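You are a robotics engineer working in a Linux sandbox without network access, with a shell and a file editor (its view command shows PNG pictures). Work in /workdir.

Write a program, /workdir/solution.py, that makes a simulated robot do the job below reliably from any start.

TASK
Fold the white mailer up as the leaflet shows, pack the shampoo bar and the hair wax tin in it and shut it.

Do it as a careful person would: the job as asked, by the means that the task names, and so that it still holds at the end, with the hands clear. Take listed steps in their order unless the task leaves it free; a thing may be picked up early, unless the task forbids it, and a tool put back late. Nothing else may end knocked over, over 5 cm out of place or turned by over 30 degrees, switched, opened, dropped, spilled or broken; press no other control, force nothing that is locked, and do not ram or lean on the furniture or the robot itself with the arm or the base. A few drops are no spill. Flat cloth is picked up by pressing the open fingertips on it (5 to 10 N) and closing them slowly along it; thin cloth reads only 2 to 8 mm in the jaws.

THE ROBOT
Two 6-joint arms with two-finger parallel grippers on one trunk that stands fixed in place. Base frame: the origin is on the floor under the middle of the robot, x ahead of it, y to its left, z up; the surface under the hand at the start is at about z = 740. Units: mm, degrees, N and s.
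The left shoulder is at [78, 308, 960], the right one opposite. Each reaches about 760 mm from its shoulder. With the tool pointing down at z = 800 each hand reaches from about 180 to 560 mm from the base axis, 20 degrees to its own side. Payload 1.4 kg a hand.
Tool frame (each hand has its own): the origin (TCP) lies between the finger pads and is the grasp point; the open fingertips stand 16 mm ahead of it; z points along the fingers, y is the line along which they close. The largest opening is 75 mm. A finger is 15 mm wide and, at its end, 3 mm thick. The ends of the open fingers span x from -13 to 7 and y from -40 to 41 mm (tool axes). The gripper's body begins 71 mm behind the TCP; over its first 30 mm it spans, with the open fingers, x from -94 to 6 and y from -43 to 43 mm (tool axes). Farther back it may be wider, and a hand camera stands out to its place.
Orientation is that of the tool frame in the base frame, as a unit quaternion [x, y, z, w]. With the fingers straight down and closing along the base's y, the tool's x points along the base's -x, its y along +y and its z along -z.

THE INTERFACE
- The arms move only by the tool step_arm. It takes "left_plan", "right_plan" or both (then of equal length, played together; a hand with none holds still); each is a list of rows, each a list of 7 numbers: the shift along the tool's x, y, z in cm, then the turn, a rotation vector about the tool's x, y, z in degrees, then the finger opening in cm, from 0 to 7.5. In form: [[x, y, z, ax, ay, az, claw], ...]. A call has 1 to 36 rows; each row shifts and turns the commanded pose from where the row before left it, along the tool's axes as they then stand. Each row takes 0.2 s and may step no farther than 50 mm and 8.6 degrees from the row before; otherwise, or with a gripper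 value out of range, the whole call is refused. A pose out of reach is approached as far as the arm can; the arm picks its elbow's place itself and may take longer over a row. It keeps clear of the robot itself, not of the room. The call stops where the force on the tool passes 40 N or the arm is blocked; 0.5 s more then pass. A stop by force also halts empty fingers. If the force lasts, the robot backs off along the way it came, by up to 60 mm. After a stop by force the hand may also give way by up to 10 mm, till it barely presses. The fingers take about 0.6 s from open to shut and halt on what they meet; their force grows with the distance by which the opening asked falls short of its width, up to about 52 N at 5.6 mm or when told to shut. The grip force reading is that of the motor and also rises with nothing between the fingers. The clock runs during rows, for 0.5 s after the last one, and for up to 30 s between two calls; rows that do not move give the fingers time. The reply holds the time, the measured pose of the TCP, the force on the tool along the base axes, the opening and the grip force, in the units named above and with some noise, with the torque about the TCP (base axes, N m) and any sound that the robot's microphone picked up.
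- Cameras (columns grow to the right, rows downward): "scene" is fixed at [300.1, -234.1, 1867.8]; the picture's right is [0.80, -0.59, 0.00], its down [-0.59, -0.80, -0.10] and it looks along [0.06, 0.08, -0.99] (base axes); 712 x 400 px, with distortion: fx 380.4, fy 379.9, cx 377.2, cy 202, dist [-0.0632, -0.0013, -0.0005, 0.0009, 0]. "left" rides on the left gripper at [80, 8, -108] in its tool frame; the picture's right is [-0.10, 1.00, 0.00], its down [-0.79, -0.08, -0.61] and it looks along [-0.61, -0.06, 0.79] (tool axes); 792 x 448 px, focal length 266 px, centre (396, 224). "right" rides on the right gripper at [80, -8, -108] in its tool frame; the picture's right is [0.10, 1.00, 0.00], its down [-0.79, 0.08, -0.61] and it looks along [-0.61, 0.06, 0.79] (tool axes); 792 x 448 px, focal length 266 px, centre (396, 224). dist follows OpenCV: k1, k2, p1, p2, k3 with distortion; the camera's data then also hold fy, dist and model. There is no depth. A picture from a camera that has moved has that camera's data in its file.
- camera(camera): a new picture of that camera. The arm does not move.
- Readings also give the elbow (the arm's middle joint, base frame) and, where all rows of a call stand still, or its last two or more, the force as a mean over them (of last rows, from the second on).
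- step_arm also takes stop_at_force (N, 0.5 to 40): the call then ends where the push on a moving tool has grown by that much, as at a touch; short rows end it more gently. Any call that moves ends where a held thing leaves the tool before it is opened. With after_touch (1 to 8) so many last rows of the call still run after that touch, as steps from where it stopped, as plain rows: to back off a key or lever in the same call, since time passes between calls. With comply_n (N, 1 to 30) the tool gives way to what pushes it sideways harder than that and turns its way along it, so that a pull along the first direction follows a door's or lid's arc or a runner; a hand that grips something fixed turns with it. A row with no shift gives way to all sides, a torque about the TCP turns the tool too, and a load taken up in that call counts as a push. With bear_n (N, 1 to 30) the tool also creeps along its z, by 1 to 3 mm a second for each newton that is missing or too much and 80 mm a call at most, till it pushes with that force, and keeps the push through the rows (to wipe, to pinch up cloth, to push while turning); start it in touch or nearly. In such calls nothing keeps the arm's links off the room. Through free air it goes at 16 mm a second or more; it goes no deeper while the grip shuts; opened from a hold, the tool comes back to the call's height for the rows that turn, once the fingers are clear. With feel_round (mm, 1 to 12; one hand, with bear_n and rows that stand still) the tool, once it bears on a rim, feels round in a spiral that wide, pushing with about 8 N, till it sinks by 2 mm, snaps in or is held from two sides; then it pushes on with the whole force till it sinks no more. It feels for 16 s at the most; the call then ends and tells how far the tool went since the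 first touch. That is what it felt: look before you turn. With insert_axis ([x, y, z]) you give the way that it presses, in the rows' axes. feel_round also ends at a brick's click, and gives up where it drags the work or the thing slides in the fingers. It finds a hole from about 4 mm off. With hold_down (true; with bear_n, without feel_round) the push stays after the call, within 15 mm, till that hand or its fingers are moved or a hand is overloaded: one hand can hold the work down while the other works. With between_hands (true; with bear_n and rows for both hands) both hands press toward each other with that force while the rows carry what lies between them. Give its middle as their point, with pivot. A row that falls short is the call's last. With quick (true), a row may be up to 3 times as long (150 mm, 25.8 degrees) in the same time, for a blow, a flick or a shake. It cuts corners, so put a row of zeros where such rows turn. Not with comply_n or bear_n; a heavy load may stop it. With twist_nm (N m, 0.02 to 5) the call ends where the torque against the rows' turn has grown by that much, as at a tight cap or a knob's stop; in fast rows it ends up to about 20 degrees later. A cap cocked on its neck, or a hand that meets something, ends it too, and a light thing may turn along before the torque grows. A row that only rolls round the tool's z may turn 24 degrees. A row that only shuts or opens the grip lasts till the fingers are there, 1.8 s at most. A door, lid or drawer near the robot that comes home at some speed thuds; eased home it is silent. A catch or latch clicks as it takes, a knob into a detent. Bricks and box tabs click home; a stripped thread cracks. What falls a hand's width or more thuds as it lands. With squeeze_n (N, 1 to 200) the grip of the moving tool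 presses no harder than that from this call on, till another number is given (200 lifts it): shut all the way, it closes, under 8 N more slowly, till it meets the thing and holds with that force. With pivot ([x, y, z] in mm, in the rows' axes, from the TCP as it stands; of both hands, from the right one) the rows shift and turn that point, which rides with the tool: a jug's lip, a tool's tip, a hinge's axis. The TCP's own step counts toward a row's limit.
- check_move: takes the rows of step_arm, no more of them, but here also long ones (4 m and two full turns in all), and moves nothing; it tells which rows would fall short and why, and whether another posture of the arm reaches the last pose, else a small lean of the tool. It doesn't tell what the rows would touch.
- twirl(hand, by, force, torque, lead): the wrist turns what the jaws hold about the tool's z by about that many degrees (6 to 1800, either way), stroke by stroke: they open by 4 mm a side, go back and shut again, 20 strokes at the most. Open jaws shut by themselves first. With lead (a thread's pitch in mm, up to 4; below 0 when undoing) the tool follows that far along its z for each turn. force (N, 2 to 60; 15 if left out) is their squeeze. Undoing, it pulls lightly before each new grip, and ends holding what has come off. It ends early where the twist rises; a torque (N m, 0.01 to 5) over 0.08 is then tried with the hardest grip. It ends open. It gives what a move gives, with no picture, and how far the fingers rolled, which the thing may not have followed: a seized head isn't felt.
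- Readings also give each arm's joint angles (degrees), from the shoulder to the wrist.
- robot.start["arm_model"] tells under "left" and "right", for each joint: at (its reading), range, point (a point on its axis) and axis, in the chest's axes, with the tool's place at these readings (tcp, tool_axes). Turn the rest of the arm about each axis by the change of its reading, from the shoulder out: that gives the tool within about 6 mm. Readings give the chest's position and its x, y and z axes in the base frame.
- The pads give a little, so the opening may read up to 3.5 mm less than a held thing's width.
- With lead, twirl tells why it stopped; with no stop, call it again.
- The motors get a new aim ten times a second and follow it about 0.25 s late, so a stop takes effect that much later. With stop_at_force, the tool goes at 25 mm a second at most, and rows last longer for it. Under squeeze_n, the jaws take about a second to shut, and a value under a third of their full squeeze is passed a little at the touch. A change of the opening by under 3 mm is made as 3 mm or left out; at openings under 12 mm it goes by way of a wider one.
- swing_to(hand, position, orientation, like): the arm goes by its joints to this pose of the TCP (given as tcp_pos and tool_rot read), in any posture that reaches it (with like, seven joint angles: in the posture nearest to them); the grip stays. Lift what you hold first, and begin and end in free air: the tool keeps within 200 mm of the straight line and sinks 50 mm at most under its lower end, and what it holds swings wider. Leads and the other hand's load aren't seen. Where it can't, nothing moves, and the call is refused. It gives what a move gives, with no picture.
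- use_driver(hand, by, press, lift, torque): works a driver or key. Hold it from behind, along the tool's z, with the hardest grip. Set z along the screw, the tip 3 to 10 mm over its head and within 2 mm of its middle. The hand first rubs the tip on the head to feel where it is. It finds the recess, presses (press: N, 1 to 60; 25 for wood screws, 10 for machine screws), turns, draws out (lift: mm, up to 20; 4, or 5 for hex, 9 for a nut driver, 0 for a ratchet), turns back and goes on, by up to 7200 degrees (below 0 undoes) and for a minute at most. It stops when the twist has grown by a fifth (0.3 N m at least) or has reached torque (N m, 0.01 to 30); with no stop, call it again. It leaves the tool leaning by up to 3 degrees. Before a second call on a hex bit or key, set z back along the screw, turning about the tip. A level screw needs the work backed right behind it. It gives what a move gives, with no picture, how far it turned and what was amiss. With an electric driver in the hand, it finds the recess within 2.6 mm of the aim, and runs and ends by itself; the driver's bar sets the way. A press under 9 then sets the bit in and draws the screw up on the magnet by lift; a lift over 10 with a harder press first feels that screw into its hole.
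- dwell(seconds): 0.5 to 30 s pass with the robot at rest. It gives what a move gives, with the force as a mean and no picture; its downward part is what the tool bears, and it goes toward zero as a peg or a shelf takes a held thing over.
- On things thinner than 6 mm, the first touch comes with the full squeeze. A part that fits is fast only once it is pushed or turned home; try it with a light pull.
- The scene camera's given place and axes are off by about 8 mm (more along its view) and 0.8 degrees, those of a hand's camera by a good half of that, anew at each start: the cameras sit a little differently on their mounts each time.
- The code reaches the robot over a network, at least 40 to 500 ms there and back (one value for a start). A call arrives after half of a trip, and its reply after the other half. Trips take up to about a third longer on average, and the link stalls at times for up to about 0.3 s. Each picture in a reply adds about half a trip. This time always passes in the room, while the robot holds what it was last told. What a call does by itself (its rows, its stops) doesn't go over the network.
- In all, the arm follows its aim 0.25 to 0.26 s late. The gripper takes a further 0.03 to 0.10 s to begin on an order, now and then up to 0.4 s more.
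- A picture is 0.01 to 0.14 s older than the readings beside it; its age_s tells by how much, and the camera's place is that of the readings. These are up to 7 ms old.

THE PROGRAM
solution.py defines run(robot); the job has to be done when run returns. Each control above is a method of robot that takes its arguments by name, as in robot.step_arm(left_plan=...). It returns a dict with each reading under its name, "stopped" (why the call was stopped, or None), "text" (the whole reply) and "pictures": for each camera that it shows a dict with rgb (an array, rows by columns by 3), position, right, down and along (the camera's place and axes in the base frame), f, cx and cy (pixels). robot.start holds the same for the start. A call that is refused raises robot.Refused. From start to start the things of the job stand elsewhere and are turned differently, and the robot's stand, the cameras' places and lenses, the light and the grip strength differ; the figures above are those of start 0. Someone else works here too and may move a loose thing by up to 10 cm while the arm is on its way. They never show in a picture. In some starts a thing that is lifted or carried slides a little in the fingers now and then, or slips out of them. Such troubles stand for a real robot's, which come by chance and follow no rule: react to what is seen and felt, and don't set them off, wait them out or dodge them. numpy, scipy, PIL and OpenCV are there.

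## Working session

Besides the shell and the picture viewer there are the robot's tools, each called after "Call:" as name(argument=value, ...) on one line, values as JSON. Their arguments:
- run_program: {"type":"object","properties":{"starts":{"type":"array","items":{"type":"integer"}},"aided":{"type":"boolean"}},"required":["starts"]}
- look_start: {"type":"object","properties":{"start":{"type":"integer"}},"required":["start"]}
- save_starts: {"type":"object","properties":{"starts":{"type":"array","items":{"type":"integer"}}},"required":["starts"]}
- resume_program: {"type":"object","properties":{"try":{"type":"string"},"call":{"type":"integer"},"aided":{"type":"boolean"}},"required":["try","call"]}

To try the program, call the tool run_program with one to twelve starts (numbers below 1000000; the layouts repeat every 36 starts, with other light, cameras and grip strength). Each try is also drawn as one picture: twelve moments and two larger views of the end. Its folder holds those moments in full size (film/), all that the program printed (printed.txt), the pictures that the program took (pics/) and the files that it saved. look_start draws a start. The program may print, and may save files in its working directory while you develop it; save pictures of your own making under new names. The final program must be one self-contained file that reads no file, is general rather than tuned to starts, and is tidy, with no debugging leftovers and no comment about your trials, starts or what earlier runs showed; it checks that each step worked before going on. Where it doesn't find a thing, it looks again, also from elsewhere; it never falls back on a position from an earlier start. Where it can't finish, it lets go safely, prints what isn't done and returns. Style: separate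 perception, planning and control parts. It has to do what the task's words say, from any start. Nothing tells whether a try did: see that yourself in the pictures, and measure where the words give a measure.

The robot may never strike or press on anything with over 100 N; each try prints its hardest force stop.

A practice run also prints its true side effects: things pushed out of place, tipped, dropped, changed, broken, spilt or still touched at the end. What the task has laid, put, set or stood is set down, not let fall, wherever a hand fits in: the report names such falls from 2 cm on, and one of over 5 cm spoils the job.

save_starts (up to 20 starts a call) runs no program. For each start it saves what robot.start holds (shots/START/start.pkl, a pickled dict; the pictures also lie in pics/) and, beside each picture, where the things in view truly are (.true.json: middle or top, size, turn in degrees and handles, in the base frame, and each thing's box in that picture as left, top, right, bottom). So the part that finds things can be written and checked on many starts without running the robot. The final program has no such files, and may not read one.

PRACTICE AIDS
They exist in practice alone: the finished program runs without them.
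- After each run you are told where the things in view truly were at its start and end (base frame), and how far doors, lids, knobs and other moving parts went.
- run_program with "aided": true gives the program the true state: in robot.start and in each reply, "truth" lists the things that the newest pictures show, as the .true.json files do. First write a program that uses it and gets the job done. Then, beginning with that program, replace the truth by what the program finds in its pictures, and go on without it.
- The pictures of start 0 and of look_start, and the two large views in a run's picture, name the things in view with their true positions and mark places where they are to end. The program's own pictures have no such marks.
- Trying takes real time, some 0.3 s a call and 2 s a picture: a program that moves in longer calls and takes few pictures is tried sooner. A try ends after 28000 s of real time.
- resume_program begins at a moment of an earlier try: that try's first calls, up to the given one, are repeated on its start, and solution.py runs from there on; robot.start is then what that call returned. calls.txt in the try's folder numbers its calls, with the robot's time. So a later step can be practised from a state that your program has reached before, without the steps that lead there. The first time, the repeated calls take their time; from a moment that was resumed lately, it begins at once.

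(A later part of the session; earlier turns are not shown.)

```bash
cd /workdir; ls; ls dev; cat mk.sh lg.sh; wc -l dev/*.py; cat dev/a_geom.py
```

```text
__pycache__
dev
lg.sh
mk.sh
pics
runs
shots
solution.py
start0
tmp
a_geom.py
b_percept.py
c_plan.py
d_control.py
dbg.py
dry.py
e0.py
e1.py
e2.py
e3.py
e4.py
e5.py
e6.py
e_job.py
fit0.py
head.py
kin.py
lib0.py
mo.py
model.py
mont.py
tail.py
viz.py
y_dev.py
z_dev.py
#!/bin/sh
cd /workdir; cat dev/head.py dev/a_geom.py dev/b_percept.py dev/c_plan.py dev/d_control.py dev/e_job.py dev/dbg.py dev/y_dev.py dev/z_dev.py "$@" dev/tail.py > solution.py; python3 -m py_compile solution.py
#!/bin/sh
d=$(ls -d /workdir/runs/* | tail -1); [ -n "$1" ] && d=$(ls -d /workdir/runs/$1* | tail -1)
sed 's/frontear/fe/g; s/backear/be/g; s/\.0,/,/g' $d/log.txt; tail -5 $d/printed.txt
  247 dev/a_geom.py
  334 dev/b_percept.py
  145 dev/c_plan.py
  224 dev/d_control.py
   32 dev/dbg.py
   86 dev/dry.py
    1 dev/e0.py
   22 dev/e1.py
   28 dev/e2.py
   27 dev/e3.py
   15 dev/e4.py
    7 dev/e5.py
   16 dev/e6.py
   99 dev/e_job.py
   56 dev/fit0.py
    1 dev/head.py
   47 dev/kin.py
   43 dev/lib0.py
   22 dev/mo.py
  123 dev/model.py
   18 dev/mont.py
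    2 dev/tail.py
   18 dev/viz.py
  153 dev/y_dev.py
   17 dev/z_dev.py
 1783 total
"""Folds a roll-end mailer from its flat blank, packs two things in it and shuts it, with two arms."""
import cv2
import numpy as np
from scipy.spatial.transform import Rotation

HANDS = ('left', 'right')
SIDE = {'left': 1, 'right': -1}
X, Y, UP = np.eye(3)
TIP = np.array([3.0, 0.0, 16.0])


# ---------------------------------------------------------------- geometry

def unit(v):
    v = np.asarray(v, float)
    return v / np.linalg.norm(v)


def rotv(v):
    """Rotation matrix of a rotation vector (radians)."""
    x, y, z = v
    a = np.sqrt(x * x + y * y + z * z)
    if a < 1e-12:
        return np.eye(3)
    K = np.array([[0, -z, y], [z, 0, -x], [-y, x, 0]]) / a
    return np.eye(3) + np.sin(a) * K + (1 - np.cos(a)) * K @ K


def logr(R):
    """Rotation vector (radians) of a rotation matrix."""
    v = np.array([R[2, 1] - R[1, 2], R[0, 2] - R[2, 0], R[1, 0] - R[0, 1]]) / 2
    s, c = np.linalg.norm(v), (np.trace(R) - 1) / 2
    if c < -0.9:
        return Rotation.from_matrix(R).as_rotvec()
    return v * (np.arctan2(s, c) / s if s > 1e-9 else 1.0)


def turn(axis, degrees):
    return rotv(unit(axis) * np.radians(degrees))


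def frame(z, x):
    """Axes with z as given and x as near to the given one as can be."""
    z = unit(z)
    x = np.asarray(x, float)
    x = unit(x - z * (x @ z))
    return np.column_stack([x, np.cross(z, x), z])


def hom(R=None, t=None):
    T = np.eye(4)
    if R is not None:
        T[:3, :3] = R
    if t is not None:
        T[:3, 3] = t
    return T


def about(axis, degrees, point):
    """The turn about an axis through a point."""
    R = turn(axis, degrees)
    return hom(R, point - R @ point)


def inv(T):
    return hom(T[:3, :3].T, -T[:3, :3].T @ T[:3, 3])


def apply(T, X):
    return np.asarray(X, float) @ T[:3, :3].T + T[:3, 3]


def blend(A, B, u):
    """The pose at the fraction u of the way from A to B."""
    return hom(A[:3, :3] @ rotv(u * logr(A[:3, :3].T @ B[:3, :3])), A[:3, 3] + u * (B[:3, 3] - A[:3, 3]))


def apart(A, B):
    """Distance (mm) and angle (degrees) between two poses."""
    return np.linalg.norm(A[:3, 3] - B[:3, 3]), np.degrees(np.linalg.norm(logr(A[:3, :3].T @ B[:3, :3])))


def wrap(degrees):
    return (degrees + 180) % 360 - 180


def inside(outline, xy):
    """Which of the points lie in the polygon."""
    P = np.asarray(outline, float)
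    Q = np.roll(P, -1, 0)
    x, y = xy[..., 0, None], xy[..., 1, None]
    dy = np.where(Q[:, 1] == P[:, 1], 1e-9, Q[:, 1] - P[:, 1])
    crossed = ((P[:, 1] > y) != (Q[:, 1] > y)) & (x < P[:, 0] + (y - P[:, 1]) * (Q[:, 0] - P[:, 0]) / dy)
    return crossed.sum(-1) % 2 == 1


# ---------------------------------------------------------------- the mailer
# Its frame: origin in the middle of the floor panel, x to its right, y toward the lid, z up.

CARD = 3.0
TABLE = 740.0


def mirror(points):
    return [(-x, y) for x, y in points][::-1]


def arc(cx, cy, r, first, last, n=5):
    return [(cx + r * np.cos(a), cy + r * np.sin(a)) for a in np.radians(np.linspace(first, last, n))]


def panel_table():
    """name -> (parent, a point of its crease, direction away from the crease, outline), on the flat blank."""
    tuck = [(67.5, 212)] + arc(50.5, 248.7, 17, 0, 90)
    ear = [(80, 54.8), (124, 54.8), (127.3, 58), (127.3, 95.3), (103, 108.7), (80, 110.5)]
    table = {
        'floor': (None, (0, 0), (0, 1), [(83.2, -51.5), (83.2, 51.5), (-83.2, 51.5), (-83.2, -51.5)]),
        'front': ('floor', (0, -51.5), (0, -1),
                  [(-80, -51.5), (-80, -112)] + arc(0, -112, 9.5, 180, 0) + [(80, -112), (80, -51.5)]),
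        'back': ('floor', (0, 51.5), (0, 1), [(80, 51.5), (80, 112.5), (-80, 112.5), (-80, 51.5)]),
        'lid': ('back', (0, 112.5), (0, 1), [(72.1, 112.5), (72.1, 212), (-72.1, 212), (-72.1, 112.5)]),
        'tuck': ('lid', (0, 212), (0, 1), tuck + mirror(tuck)),
    }
    sides = {
        'outer': ('floor', 83.2, [(83.2, -53), (144.3, -53), (144.3, 53), (83.2, 53)]),
        'top': ('outer', 144.3, [(144.3, -49), (151.1, -49), (151.1, 49), (144.3, 49)]),
        'inner': ('top', 151.1, [(151.1, -49), (209.8, -46), (209.8, 46), (151.1, 49)]),
        'backear': ('back', 80, ear),
        'frontear': ('front', 80, [(x, -y) for x, y in ear][::-1]),
        'wing': ('lid', 72.1, [(72.1, 114.5), (85, 117.8), (97, 124.5), (110, 137.5), (123.5, 156),
                               (123.5, 187.5), (72.1, 204)]),
    }
    for tag, s in (('R', 1), ('L', -1)):
        for name, (parent, x, outline) in sides.items():
            table[name + tag] = (parent + tag if parent in sides else parent, (s * x, 0), (s, 0),
                                 outline if s > 0 else mirror(outline))
    return table


PANELS = panel_table()
NAMES = list(PANELS)
FOLDS = NAMES[1:]


def panel_poses(angles):
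    """Pose of each panel in the mailer's frame, for crease angles in degrees."""
    poses = {'floor': np.eye(4)}
    for name in FOLDS:
        parent, point, out, _ = PANELS[name]
        R = turn((out[1], -out[0], 0), angles.get(name, 0))
        c = np.array([*point, 0.0])
        poses[name] = poses[parent] @ hom(R, c - R @ c)
    return poses


def carried_by(name):
    """The panel and all that hang on it."""
    return [name] + [m for child in FOLDS if PANELS[child][0] == name for m in carried_by(child)]


# ---------------------------------------------------------------- the arms

def slab(x0, x1, y0, y1, z):
    return [(x, y, z) for x in (x0, x1) for y in (y0, y1)]


def hand_hulls(hand, opening):
    """Corners of convex pieces that make up a hand, in its tool frame."""
    cuts = [slab(-1, 7, 0, 1.6, 16), slab(-21, 7, 0, 6, -10), slab(-40, 7, 0, 16, -32),
            slab(-62, 7, 0, 23, -47), slab(-90, 7, 0, 23, -53), slab(-90, 7, 0, 23, -70)]
    hulls = [(np.array(a + b) + [0, opening / 2, 0]) * [1, s, 1] for s in (1, -1) for a, b in zip(cuts, cuts[1:])]
    hulls.append(np.array(slab(-94, 7, -43, 43, -62) + slab(-94, 7, -43, 43, -95)))
    hulls.append(np.array([(x, y, z) for x, y in arc(-44, 0, 33, 0, 315, 8) for z in (-95, -200)]))
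    y = 8 if hand == 'left' else -8
    hulls.append(np.array(slab(-15, 80, y - 7, y + 7, -112) + slab(-15, 80, y - 7, y + 7, -128)))
    hulls.append(np.array(slab(72, 104, y - 15, y + 15, -102) + slab(72, 104, y - 15, y + 15, -134)))
    return [h.astype(float) for h in hulls]


def camera_mount(hand):
    s = 1 if hand == 'left' else -1
    return hom(frame([-0.6092, -0.0596 * s, 0.7908], [-0.0974 * s, 0.9952, 0]), [79.8, 7.8 * s, -108.2])


class Chain:
    """Kinematics of one arm; angles in radians, without the joint that does not move."""
    MOVING = [0, 1, 3, 4, 5, 6]

    def __init__(self, start, hand):
        model = start['arm_model'][hand]
        chest = np.array(start['chest position'], float)
        self.at = np.radians(model['at'])[self.MOVING]
        self.limits = np.radians(model['range'])[self.MOVING]
        self.points = np.array(model['point'])[self.MOVING] + chest
        self.axes = np.array([unit(a) for a in np.array(model['axis'])[self.MOVING]])
        x, _, z = model['tool_axes']
        self.tool = hom(frame(z, x), np.array(model['tcp']) + chest)

    def links(self, q):
        """Pose of the tool, and a point and the direction of each joint's axis."""
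        R, t = np.eye(3), np.zeros(3)
        points, axes = np.empty((6, 3)), np.empty((6, 3))
        for i in range(6):
            points[i], axes[i] = R @ self.points[i] + t, R @ self.axes[i]
            R = R @ rotv(self.axes[i] * (q[i] - self.at[i]))
            t = points[i] - R @ self.points[i]
        return hom(R, t) @ self.tool, points, axes

    def forward(self, q):
        return self.links(q)[0]

    def jacobian(self, q):
        T, points, axes = self.links(q)
        return np.vstack([np.cross(axes, T[:3, 3] - points).T, axes.T])

    def solve(self, goal, q, steps=40):
        """Joint angles for a pose, from a guess, and what is left of the error (mm)."""
        for _ in range(steps):
            T, points, axes = self.links(q)
            e = np.r_[goal[:3, 3] - T[:3, 3], 200 * logr(goal[:3, :3] @ T[:3, :3].T)]
            if e @ e < 0.01:
                break
            J = np.vstack([np.cross(axes, T[:3, 3] - points).T, 200 * axes.T])
            dq = np.linalg.solve(J.T @ J + 25 * np.eye(6), J.T @ e)
            q = np.clip(q + dq * min(1, 0.3 / np.abs(dq).max()), *self.limits.T)
        return q, np.linalg.norm(e)

    def rods(self, q):
        """Wrist and forearm as rods with round ends: both ends and the radius."""
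        _, points, axes = self.links(q)
        motor = points[4] + 15 * axes[4]
        return [(points[4], motor + 10 * axes[4], 36), (motor, points[3], 32), (points[3], points[2], 36)]

    def margin(self, q):
        """Degrees that are left to the nearest joint limit."""
        return np.degrees(min((q - self.limits[:, 0]).min(), (self.limits[:, 1] - q).min()))


class Reading:
    """What a reply tells about one arm."""

    def __init__(self, reply, hand):
        self.pose = hom(Rotation.from_quat(reply[hand + '_tool_rot']).as_matrix(), reply[hand + '_tcp_pos'])
        self.q = np.radians(reply[hand + '_joint angles'])[Chain.MOVING]
        self.opening = float(reply[hand + '_gripper_width'])
        self.force = np.array(reply[hand + '_force'], float)
```

```bash
cd /workdir; cat dev/b_percept.py dev/c_plan.py
```

```text
# ---------------------------------------------------------------- perception

class View:
    """One picture, with its lens and the arms' readings at that time."""

    def __init__(self, name, picture, readings):
        self.name, self.readings = name, readings
        self.nominal = hom(frame(picture['along'], picture['right']), picture['position'])
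        self.f = np.array([picture['f'], picture.get('fy', picture['f'])], float)
        self.c = np.array([picture['cx'], picture['cy']], float) - 0.5
        self.dist = picture.get('dist')
        self.rgb = cv2.GaussianBlur(np.asarray(picture['rgb'], np.float32), (0, 0), 0.7)
        self.blue = np.ascontiguousarray(self.rgb[..., 2])

    def pixels(self, Y):
        """Pixels of points that are given in the camera's frame."""
        xy = Y[..., :2] / np.maximum(Y[..., 2:], 1.0)
        if self.dist is not None:
            k1, k2, p1, p2, k3 = self.dist
            x, y = xy[..., 0], xy[..., 1]
            r2 = np.minimum(x * x + y * y, 2.5)
            s = 1 + r2 * (k1 + r2 * (k2 + r2 * k3))
            xy = np.stack([x * s + 2 * p1 * x * y + p2 * (r2 + 2 * x * x),
                           y * s + p1 * (r2 + 2 * y * y) + 2 * p2 * x * y], -1)
        return xy * self.f + self.c

    def within(self, uv, margin=3):
        h, w = self.blue.shape
        u, v = uv[..., 0], uv[..., 1]
        return (u > margin) & (u < w - 1 - margin) & (v > margin) & (v < h - 1 - margin)

    @staticmethod
    def sample(image, uv):
        grid = np.clip(uv, -1e4, 1e4).astype(np.float32).reshape(-1, uv.shape[-2], 2)
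        values = cv2.remap(image, grid[..., 0], grid[..., 1], cv2.INTER_LINEAR, borderMode=cv2.BORDER_REPLICATE)
        return values.reshape(uv.shape[:-1] + image.shape[2:])


def find_fingertip(view, uv, up):
    """Pixel of the end of a dark finger that points along 'up' and is expected at uv, or None."""
    side = np.array([-up[1], up[0]])
    a, b = np.arange(-40, 28, 0.25), np.arange(-30, 30.1, 0.25)
    grey = view.sample(view.rgb.max(2), uv + a[:, None, None] * up + b[None, :, None] * side)
    dark = np.percentile(grey[a < -26], 8)
    if np.percentile(grey[a > 14], 10) < 1.6 * dark + 10:
        return None
    labels = cv2.connectedComponents((grey < (dark + np.percentile(grey[a > 0], 35)) / 2).astype(np.uint8))[1]
    root = labels[np.searchsorted(a, -30)]
    if not root.any():
        return None
    finger = labels == np.bincount(root[root > 0]).argmax()
    width = finger.sum(1) * 0.25
    end = np.nonzero(width > 1.5)[0].max()
    if a[end] > 24 or end < 40 or width[end - 16] > 14:
        return None
    last = finger[end - 10:end - 2]
    return uv + a[end] * up + (last * b).sum() / last.sum() * side


def edge_samples(step=5.0):
    """Points along the panels' borders: place, outward direction, panel, and the panel across a crease or -1."""
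    rows = []
    for name, (parent, _, _, outline) in PANELS.items():
        corners = np.array(outline, float)
        joined = [m for m in NAMES if m == parent or PANELS[m][0] == name]
        for a, b in zip(corners, np.roll(corners, -1, 0)):
            d = unit(b - a)
            out = np.array([d[1], -d[0]])
            n = max(1, round(np.linalg.norm(b - a) / step))
            for u in (np.arange(n) + 0.5) / n:
                p = a + u * (b - a)
                across = [NAMES.index(m) for m in joined if inside(PANELS[m][3], p + 0.5 * out)]
                rows.append([*p, 0, *out, 0, NAMES.index(name), across[0] if across else -1])
    rows = np.array(rows)
    return rows[:, :3], rows[:, 3:6], rows[:, 6].astype(int), rows[:, 7].astype(int)


EDGE_AT, EDGE_OUT, EDGE_PANEL, EDGE_ACROSS = edge_samples()
MOVES_WITH = np.array([[m in carried_by(f) for f in FOLDS] for m in NAMES])


def first_panel(poses, eye, points, skip):
    """For rays from the eye through the points: where each first meets a panel (1 at the point), else inf."""
    nearest = np.full(len(points), np.inf)
    for i, name in enumerate(NAMES):
        back = inv(poses[i])
        e, d = apply(back, eye), (points - eye) @ back[:3, :3].T
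        t = (np.copysign(CARD / 2, e[2]) - e[2]) / np.where(np.abs(d[:, 2]) < 1e-9, 1e-9, d[:, 2])
        hit = (t > 0) & (skip != i) & inside(PANELS[name][3], e[:2] + t[:, None] * d[:, :2])
        nearest = np.where(hit, np.minimum(nearest, t), nearest)
    return nearest


class Outline:
    """The mailer's edges as a camera should see them."""

    def __init__(self, view, camera, box, angles, hidden):
        local = panel_poses(angles)
        self.poses = poses = np.array([box @ local[n] for n in NAMES])
        eye = camera[:3, 3]
        R, t = poses[EDGE_PANEL, :3, :3], poses[EDGE_PANEL, :3, 3]
        height = ((eye - poses[:, :3, 3]) * poses[:, :3, 2]).sum(1)
        face = np.sign(height)
        normal = R[:, :, 2] * face[EDGE_PANEL, None]
        X = np.einsum('nij,nj->ni', R, EDGE_AT) + t + normal * CARD / 2
        out = np.einsum('nij,nj->ni', R, EDGE_OUT)
        ray = X - eye
        distance = np.linalg.norm(ray, axis=1)
        ray /= distance[:, None]
        to_camera = inv(camera)
        Y = apply(to_camera, X)
        uv = view.pixels(Y)
        tangent = view.pixels(apply(to_camera, X + 0.5 * np.cross(normal, out))) - uv
        n = tangent[:, ::-1] * [1, -1] / (np.linalg.norm(tangent, axis=1, keepdims=True) + 1e-9)
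        spread = ((view.pixels(apply(to_camera, X + 0.5 * out)) - uv) * n).sum(1) * 2
        n *= np.sign(spread)[:, None]
        cut = EDGE_ACROSS < 0
        keep = (Y[:, 2] > 25) & view.within(uv) & (np.abs(spread) > 0.12) & ((normal * ray).sum(1) < -0.15)
        keep &= cut | (face[EDGE_ACROSS] != face[EDGE_PANEL])
        keep &= view.sample(hidden, uv) > distance
        k = np.nonzero(keep)[0]
        own = EDGE_PANEL[k]
        lean = (3.0 / np.abs(spread[k]))[:, None] * out[k]
        free = first_panel(poses, eye, X[k] - np.minimum(1, 3 / np.linalg.norm(lean, axis=1))[:, None] * lean, own)
        beyond = first_panel(poses, eye, X[k] + 1.5 * lean, own)
        seen = free > 1 - 2.0 / distance[k]
        core = cut[k] & (-(out[k] * ray[k]).sum(1) * CARD * view.f[0] / distance[k] > 1.2)
        clear = np.isinf(beyond)
        level = np.abs(beyond - 1) * distance[k] < 2.0
        use = seen & (clear | ((beyond > 1) & ~level))
        k = k[use]
        self.index, self.panel = k, EDGE_PANEL[k]
        self.X, self.Y, self.uv, self.n = X[k], Y[k], uv[k], n[k]
        self.falls = (clear | core)[use]

    def evidence(self, view, reach):
        """Offsets across the edges (px) and how much each looks like the border of white card."""
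        s = np.arange(-reach - 3, reach + 3.1, 0.5)
        line = view.sample(view.blue, self.uv[:, None] + s[None, :, None] * self.n[:, None])
        drop = (line[:, 4:-8] - line[:, 8:-4]) / (line[:, 4:-8] + 10)
        white = np.percentile(view.blue, 97)
        card = np.clip((np.minimum(line[:, 1:-11], line[:, 3:-9]) / white - 0.3) / 0.2, 0, 1)
        return s[6:-6], card * np.where(self.falls[:, None], drop, np.abs(drop))

    def match(self, view, reach):
        """For each edge point: the offset of the edge in the picture (px), and whether there is one."""
        s, strength = self.evidence(view, reach)
        peak = np.zeros(strength.shape, bool)
        peak[:, 1:-1] = (strength[:, 1:-1] >= strength[:, :-2]) & (strength[:, 1:-1] > strength[:, 2:])
        peak &= strength > np.where(self.falls, 0.06, 0.035)[:, None]
        score = peak * np.minimum(strength, 0.2) * np.exp(-0.5 * (s / (0.7 * reach)) ** 2)
        i, k = np.arange(len(score)), np.clip(score.argmax(1), 1, len(s) - 2)
        a, b, c = strength[i, k - 1], strength[i, k], strength[i, k + 1]
        return s[k] + 0.5 * np.clip(0.5 * (a - c) / np.minimum(a - 2 * b + c, -1e-6), -1, 1), score[i, k] > 0


class Belief:
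    """Joint estimate of the arms' and cameras' errors, the mailer's pose and its crease angles."""
    ARM = np.r_[np.radians([0.5, 0.5, 0.7, 2.5, 2.0, 3.0] + [0.4] * 6 + [0.7] * 4), 8, 8, 3,
                np.radians([0.45] * 3), 3, 3, 6]
    SCENE = np.r_[np.radians([0.8] * 3), 8, 8, 16]
    JITTER = np.r_[np.radians([0.15] * 3), 0.6, 0.6, 0.6]
    PART = {'left': slice(0, 25), 'right': slice(25, 50), 'scene': slice(50, 56)}
    BOX, ANGLES = slice(56, 62), slice(62, 62 + len(FOLDS))
    TIP_CORNER = np.array([6.0, 0.8, 15.0])

    def __init__(self, chains):
        self.chains = chains
        box = np.r_[500, 500, 0.5, 0.001, 0.001, 3]
        self.P = np.diag(np.r_[self.ARM, self.ARM, self.SCENE, box, [0.1] * len(FOLDS)] ** 2)
        self.x = np.zeros(len(self.P))
        self.x[self.BOX][2] = TABLE + CARD / 2

    def tool(self, hand, pose, q, x=None):
        """Where a hand truly is when it reads this pose and these joint angles."""
        e, chain = (self.x if x is None else x)[self.PART[hand]], self.chains[hand]
        T, points, axes = chain.links(q)
        dq = e[:6] + e[6:12] * (q - np.radians([0, 45, 90, 45, 90, 0]))
        dq[1:5] += e[12:16] * np.cross(axes, T[:3, 3] - points)[1:5, 2] / 300
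        return hom(t=e[16:19]) @ chain.forward(q + dq) @ inv(T) @ pose

    def reading_for(self, hand, goal, q):
        """The pose that a hand has to read to be truly at the goal, its joint angles, and the shortfall."""
        pose = goal
        for _ in range(3):
            q, short = self.chains[hand].solve(pose, q)
            pose = inv(self.tool(hand, np.eye(4), q)) @ goal
        q, short = self.chains[hand].solve(pose, q)
        return pose, q, short

    def mount(self, name, x):
        e = x[self.PART[name]][-6:]
        return hom(rotv(e[:3]), e[3:])

    def camera(self, view, x=None):
        x = self.x if x is None else x
        if view.name == 'scene':
            return view.nominal @ self.mount('scene', x)
        reading = view.readings[view.name]
        return self.tool(view.name, reading.pose, reading.q, x) @ camera_mount(view.name) @ self.mount(view.name, x)

    def box(self, x=None):
        b = (self.x if x is None else x)[self.BOX]
        return hom(rotv([b[3], b[4], 0]) @ rotv([0, 0, b[5]]), b[:3])

    def angles(self, x=None):
        return dict(zip(FOLDS, (self.x if x is None else x)[self.ANGLES]))

    def reset(self, i, value, sigma):
        self.P[i, :] = self.P[:, i] = 0
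        self.x[i], self.P[i, i] = value, sigma ** 2

    def place_box(self, x, y, yaw, sigma, sigma_yaw):
        i = self.BOX.start
        self.reset(i, x, sigma)
        self.reset(i + 1, y, sigma)
        self.reset(i + 5, np.radians(yaw), np.radians(sigma_yaw))

    def loosen_box(self, sigma, sigma_yaw):
        i = self.BOX.start + np.array([0, 1, 5])
        self.P[i, i] += np.array([sigma, sigma, np.radians(sigma_yaw)]) ** 2

    def expect(self, sigma, **angles):
        for name, value in angles.items():
            self.reset(self.ANGLES.start + FOLDS.index(name), value, sigma)

    def correct(self, J, residual, sigma):
        gain = self.P @ J.T @ np.linalg.inv(J @ self.P @ J.T + sigma ** 2 * np.eye(len(J)))
        self.x = self.x + gain @ residual
        self.P = self.P - gain @ J @ self.P
        self.P = (self.P + self.P.T) / 2

    def derivative(self, function, part):
        """Numeric derivative of a function of the state, for one part of the state."""
        at = function(self.x)
        J = np.zeros((len(at), len(self.x)))
        for i in range(part.start, part.stop):
            x = self.x.copy()
            x[i] += 1e-4
            J[:, i] = (function(x) - at) / 1e-4
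        return at, J

    def see_fingertips(self, view):
        """Ties a hand's camera to its open fingertips; tells whether both were found."""
        hand = view.name
        tips = np.array([(self.TIP_CORNER + [0, view.readings[hand].opening / 2, 0]) * [1, s, 1] for s in (-1, 1)])

        def project(x, points=tips):
            return view.pixels(apply(inv(camera_mount(hand) @ self.mount(hand, x)), points)).ravel()

        ends, roots = project(self.x).reshape(2, 2), project(self.x, tips - [0, 0, 16]).reshape(2, 2)
        found = [find_fingertip(view, e, unit(e - r)) for e, r in zip(ends, roots)]
        if found[0] is None or found[1] is None:
            return False
        at, J = self.derivative(project, self.PART[hand])
        residual = np.concatenate(found) - at
        if residual @ np.linalg.solve(J @ self.P @ J.T + np.eye(4), residual) > 25:
            return False
        self.correct(J, residual, 0.5)
        return True

    def robot_depth(self, view, camera):
        """For each pixel the distance of the nearest piece of a hand or forearm, with some room round it."""
        depth = np.full(view.blue.shape, 1e6, np.float32)
        pieces = []
        for hand, reading in view.readings.items():
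            T = inv(camera) @ self.tool(hand, reading.pose, reading.q)
            hulls = hand_hulls(hand, reading.opening)
            pieces += [apply(T, h) for h in (hulls[:-2] if hand == view.name else hulls)]
            if hand != view.name:
                joints = apply(inv(camera), self.chains[hand].links(reading.q)[1])
                ball = 45 * np.array([[1, 0, 0], [0, 1, 0], [0.7, 0.7, 0], [0.7, -0.7, 0]])
                ball = np.vstack([ball, -ball])
                pieces += [np.vstack([a + ball, b + ball]) for a, b in zip(joints[1:], joints[2:])]
        for Y in sorted(pieces, key=lambda p: -np.linalg.norm(p, axis=1).min()):
            if (Y[:, 2] > 15).sum() > 2:
                hull = cv2.convexHull(np.clip(view.pixels(Y[Y[:, 2] > 15]), -5e3, 5e3).astype(np.int32))
                cv2.fillConvexPoly(depth, hull, float(np.linalg.norm(Y, axis=1).min()))
        return cv2.erode(depth, np.ones((9, 9), np.uint8))

    def edge_jacobians(self, view, camera, edges, x):
        """How the edge points move across their edges with the camera's pose and with the mailer's state."""
        Y = edges.Y
        g = np.stack([((view.pixels(Y + 0.1 * d) - edges.uv) * edges.n).sum(1) * 10 for d in np.eye(3)], 1)
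        by_camera = -np.hstack([np.cross(Y, g), g])
        g = g @ camera[:3, :3].T
        by_state = np.zeros((len(Y), len(x)))
        by_state[:, self.BOX] = np.hstack([g, np.cross(edges.X - x[self.BOX][:3], g)])
        for j, name in enumerate(FOLDS):
            _, point, out, _ = PANELS[name]
            T = edges.poses[j + 1]
            swing = np.cross(T[:3, :3] @ [out[1], -out[0], 0], edges.X - apply(T, [*point, 0]))
            by_state[:, self.ANGLES.start + j] = np.radians((swing * g).sum(1)) * MOVES_WITH[edges.panel, j]
        return by_camera, by_state

    def see_mailer(self, view, reaches=(10, 6, 4, 3, 3), least=0.55):
        """Fits the mailer's edges in a picture; returns the share of them that were found, by panel and in all."""
        n = len(self.x)
        base = self.camera(view)

        def shift(x):
            D = inv(base) @ self.camera(view, x)
            return np.r_[logr(D[:3, :3]), D[:3, 3]]

        link = self.derivative(shift, self.PART[view.name])[1]
        prior = np.zeros((n + 6, n + 6))
        prior[:n, :n] = np.linalg.inv(self.P)
        prior[n:, n:] = np.diag(self.JITTER ** -2.0)
        start = np.r_[self.x, np.zeros(6)]
        z = start.copy()
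        for reach in reaches:
            camera = self.camera(view, z[:n]) @ hom(rotv(z[n:n + 3]), z[n + 3:])
            edges = Outline(view, camera, self.box(z[:n]), self.angles(z[:n]), self.robot_depth(view, camera))
            if len(edges.index) < 12:
                return {'all': 0.0}
            offset, found = edges.match(view, reach)
            by_camera, by_state = self.edge_jacobians(view, camera, edges, z[:n])
            J = np.hstack([by_state + by_camera @ link, by_camera])
            step = np.zeros(n + 6)
            for i in range(6):
                scale = max(0.7, reach / (2.0 + i))
                w = found / (1 + ((offset - J @ step) / scale) ** 2) ** (1 if i < 2 else 2) / max(1, reach / 4) ** 2
                information = prior + (J * w[:, None]).T @ J
                step = np.linalg.solve(information, (J * w[:, None]).T @ offset - prior @ (z - start))
            z += step
        good = found & (np.abs(offset - J @ step) < 1.5)
        shares = {NAMES[i]: good[edges.panel == i].mean() for i in set(edges.panel) if (edges.panel == i).sum() > 3}
        shares['all'] = good.mean() if good.sum() > 20 else 0.0
        if shares['all'] >= least:
            self.x, self.P = z[:n], np.linalg.inv(information)[:n, :n]
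            self.P = (self.P + self.P.T) / 2
        return shares


# ---------------------------------------------------------------- planning
# Aims are made in the mailer's frame, with z counted from the table.

class Aim:
    """Where a hand is to be, how wide, and the load that it is to put on what it touches (N, N mm at the TCP)."""

    def __init__(self, pose, opening, load=None):
        self.pose, self.opening = pose, opening
        self.load = np.zeros(6) if load is None else load

    def toward(self, other, u):
        return Aim(blend(self.pose, other.pose, u), self.opening + u * (other.opening - self.opening),
                   self.load + u * (other.load - self.load))

    def shifted(self, by):
        return Aim(hom(t=by) @ self.pose, self.opening, self.load)

    def backed(self, distance):
        """Drawn back along the fingers, without load."""
        return Aim(self.pose @ hom(t=[0, 0, -distance]), self.opening)

    def opened(self, opening):
        return Aim(self.pose, opening, self.load)

    def pushing(self, force, tip=TIP):
        return Aim(self.pose, self.opening, np.r_[force, np.cross(self.pose[:3, :3] @ tip, force)])

    def within(self, T):
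        """This aim, given in the frame T, in the frame that T is given in."""
        return Aim(T @ self.pose, self.opening, (self.load.reshape(2, 3) @ T[:3, :3].T).ravel())


def tip_at(R, point, opening=0.0, tip=TIP):
    """The aim that puts a point of the hand, turned by R, at a place."""
    return Aim(hom(R, np.asarray(point, float) - R @ np.asarray(tip, float)), opening)


def leaning(toward, degrees):
    """Direction of fingers that point down and lean with their tips toward a level direction."""
    a = np.radians(degrees)
    return unit([*toward[:2], 0]) * np.sin(a) - UP * np.cos(a)


def hand_axes(toward, degrees, camera):
    """Tool axes for fingers that lean with their tips toward a level direction, the camera on the given side."""
    return frame(leaning(toward, degrees), camera)


def finger_tip(R, opening, side):
    """The end of the finger that lies toward a side, in the tool frame."""
    return TIP + [0, np.copysign(opening / 2, R[:, 1] @ side), 0]


def on_panel(name, point, angles):
    """Where a point of the flat blank (z from the card's middle) comes to lie, with z from the table."""
    return apply(panel_poses(angles)[name], point) + UP * CARD / 2


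def panel_axes(name, angles):
    """The directions away from a panel's crease and out of its inner face."""
    R = panel_poses(angles)[name][:3, :3]
    return R @ [*PANELS[name][2], 0], R[:, 2]


def level_pose(x, y, yaw):
    return hom(turn(UP, yaw), [x, y, TABLE])


class Stroke:
    """The way of a fingertip that pushes a panel round its crease from outside."""
    STANDOFF = 3.0

    def __init__(self, panel, radius, offset, axes, angles):
        """The tip is 'radius' from the crease and 'offset' along it; 'axes' gives the tool's for each angle."""
        self.panel, self.radius, self.axes, self.angles = panel, radius, axes, dict(angles)
        _, point, out, _ = PANELS[panel]
        self.hinge = np.array([*point, 0.0]) + offset * np.abs([out[1], out[0], 0])
        self.point = self.hinge + radius * np.array([*out, 0]) - UP * self.STANDOFF

    def state(self, angle):
        return {**self.angles, self.panel: angle}

    def aim(self, angle, moment=0.0):
        state = self.state(angle)
        aim = tip_at(self.axes(angle), on_panel(self.panel, self.point, state))
        return aim.pushing(panel_axes(self.panel, state)[1] * moment / self.radius)

    def aims(self, first, last, first_moment=0.0, last_moment=0.0):
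        n = int(abs(last - first) / 8) + 2
        return [self.aim(*v) for v in np.linspace([first, first_moment], [last, last_moment], n)[1:]]

    def angle_at(self, tip):
        """The panel's angle when the fingertip is at this place."""
        out, normal = panel_axes(self.panel, self.state(90))
        arm = tip - on_panel(self.panel, self.hinge, self.angles)
        return 90 + np.degrees(np.arctan2(arm @ normal, arm @ out) + self.STANDOFF / self.radius)


BLANK_MIDDLE = np.array([0.0, 50.0, 0.0])


def blank_between(now, goal, u):
    """The mailer's frame part way to a goal, turning about the middle of the blank."""
    return blend(now @ hom(t=BLANK_MIDDLE), goal @ hom(t=BLANK_MIDDLE), u) @ hom(t=-BLANK_MIDDLE)


def reachable(chain, hand, pose, q):
    """Joint angles for a pose, or None where it is near a joint's end or the robot's beam."""
    q, short = chain.solve(pose, q)
    points = np.vstack([apply(pose, h) for h in hand_hulls(hand, 0)[-3:]])
    if short > 1 or chain.margin(q) < 10 or ((points[:, 0] < 195) & (points[:, 2] < 960)).any():
        return None
    return q


def rest_posture(chain, pose):
    """Joint angles from which to search for those of a pose with the fingers more or less down."""
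    out = pose[:2, 3] - chain.points[0, :2]
    q = np.radians([0, 30, 90, 60, 90, 0])
    q[0] = -np.arctan2(out[1], out[0]) * np.sign(-chain.axes[0, 2])
    spin = logr(chain.forward(q)[:3, :3].T @ pose[:3, :3])[2]
    q[5] = np.clip(-spin, *chain.limits[5])
    return q


def plan_drag(chains, now, goal, on_table):
    """Hand and grip, on an outer wall, that take the flat blank farthest to a goal, and the part of the way."""
    options = []
    for hand, chain in chains.items():
        for x in (114, -114):
            for camera in (X, -X):
                for lean in (0, 15, -15, 30, -30):
                    grip = tip_at(hand_axes(X, lean, camera), [x, 0, CARD], 70)
                    above = now @ grip.shifted(60 * UP).pose
                    q, done, room = reachable(chain, hand, above, rest_posture(chain, above)), -1, 30
                    for u in np.linspace(0, 1, 13):
                        T = blank_between(now, goal, u)
                        if q is None or not on_table(apply(T, [[x, -45, 0], [x, 45, 0]])):
                            break
                        q = reachable(chain, hand, T @ grip.pose, q)
                        if q is not None:
                            done, room = u, min(room, chain.margin(q))
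                    options.append((done + (room - abs(lean) / 2) / 300, done, hand, grip))
    return max(options, key=lambda o: o[0])[1:]
```

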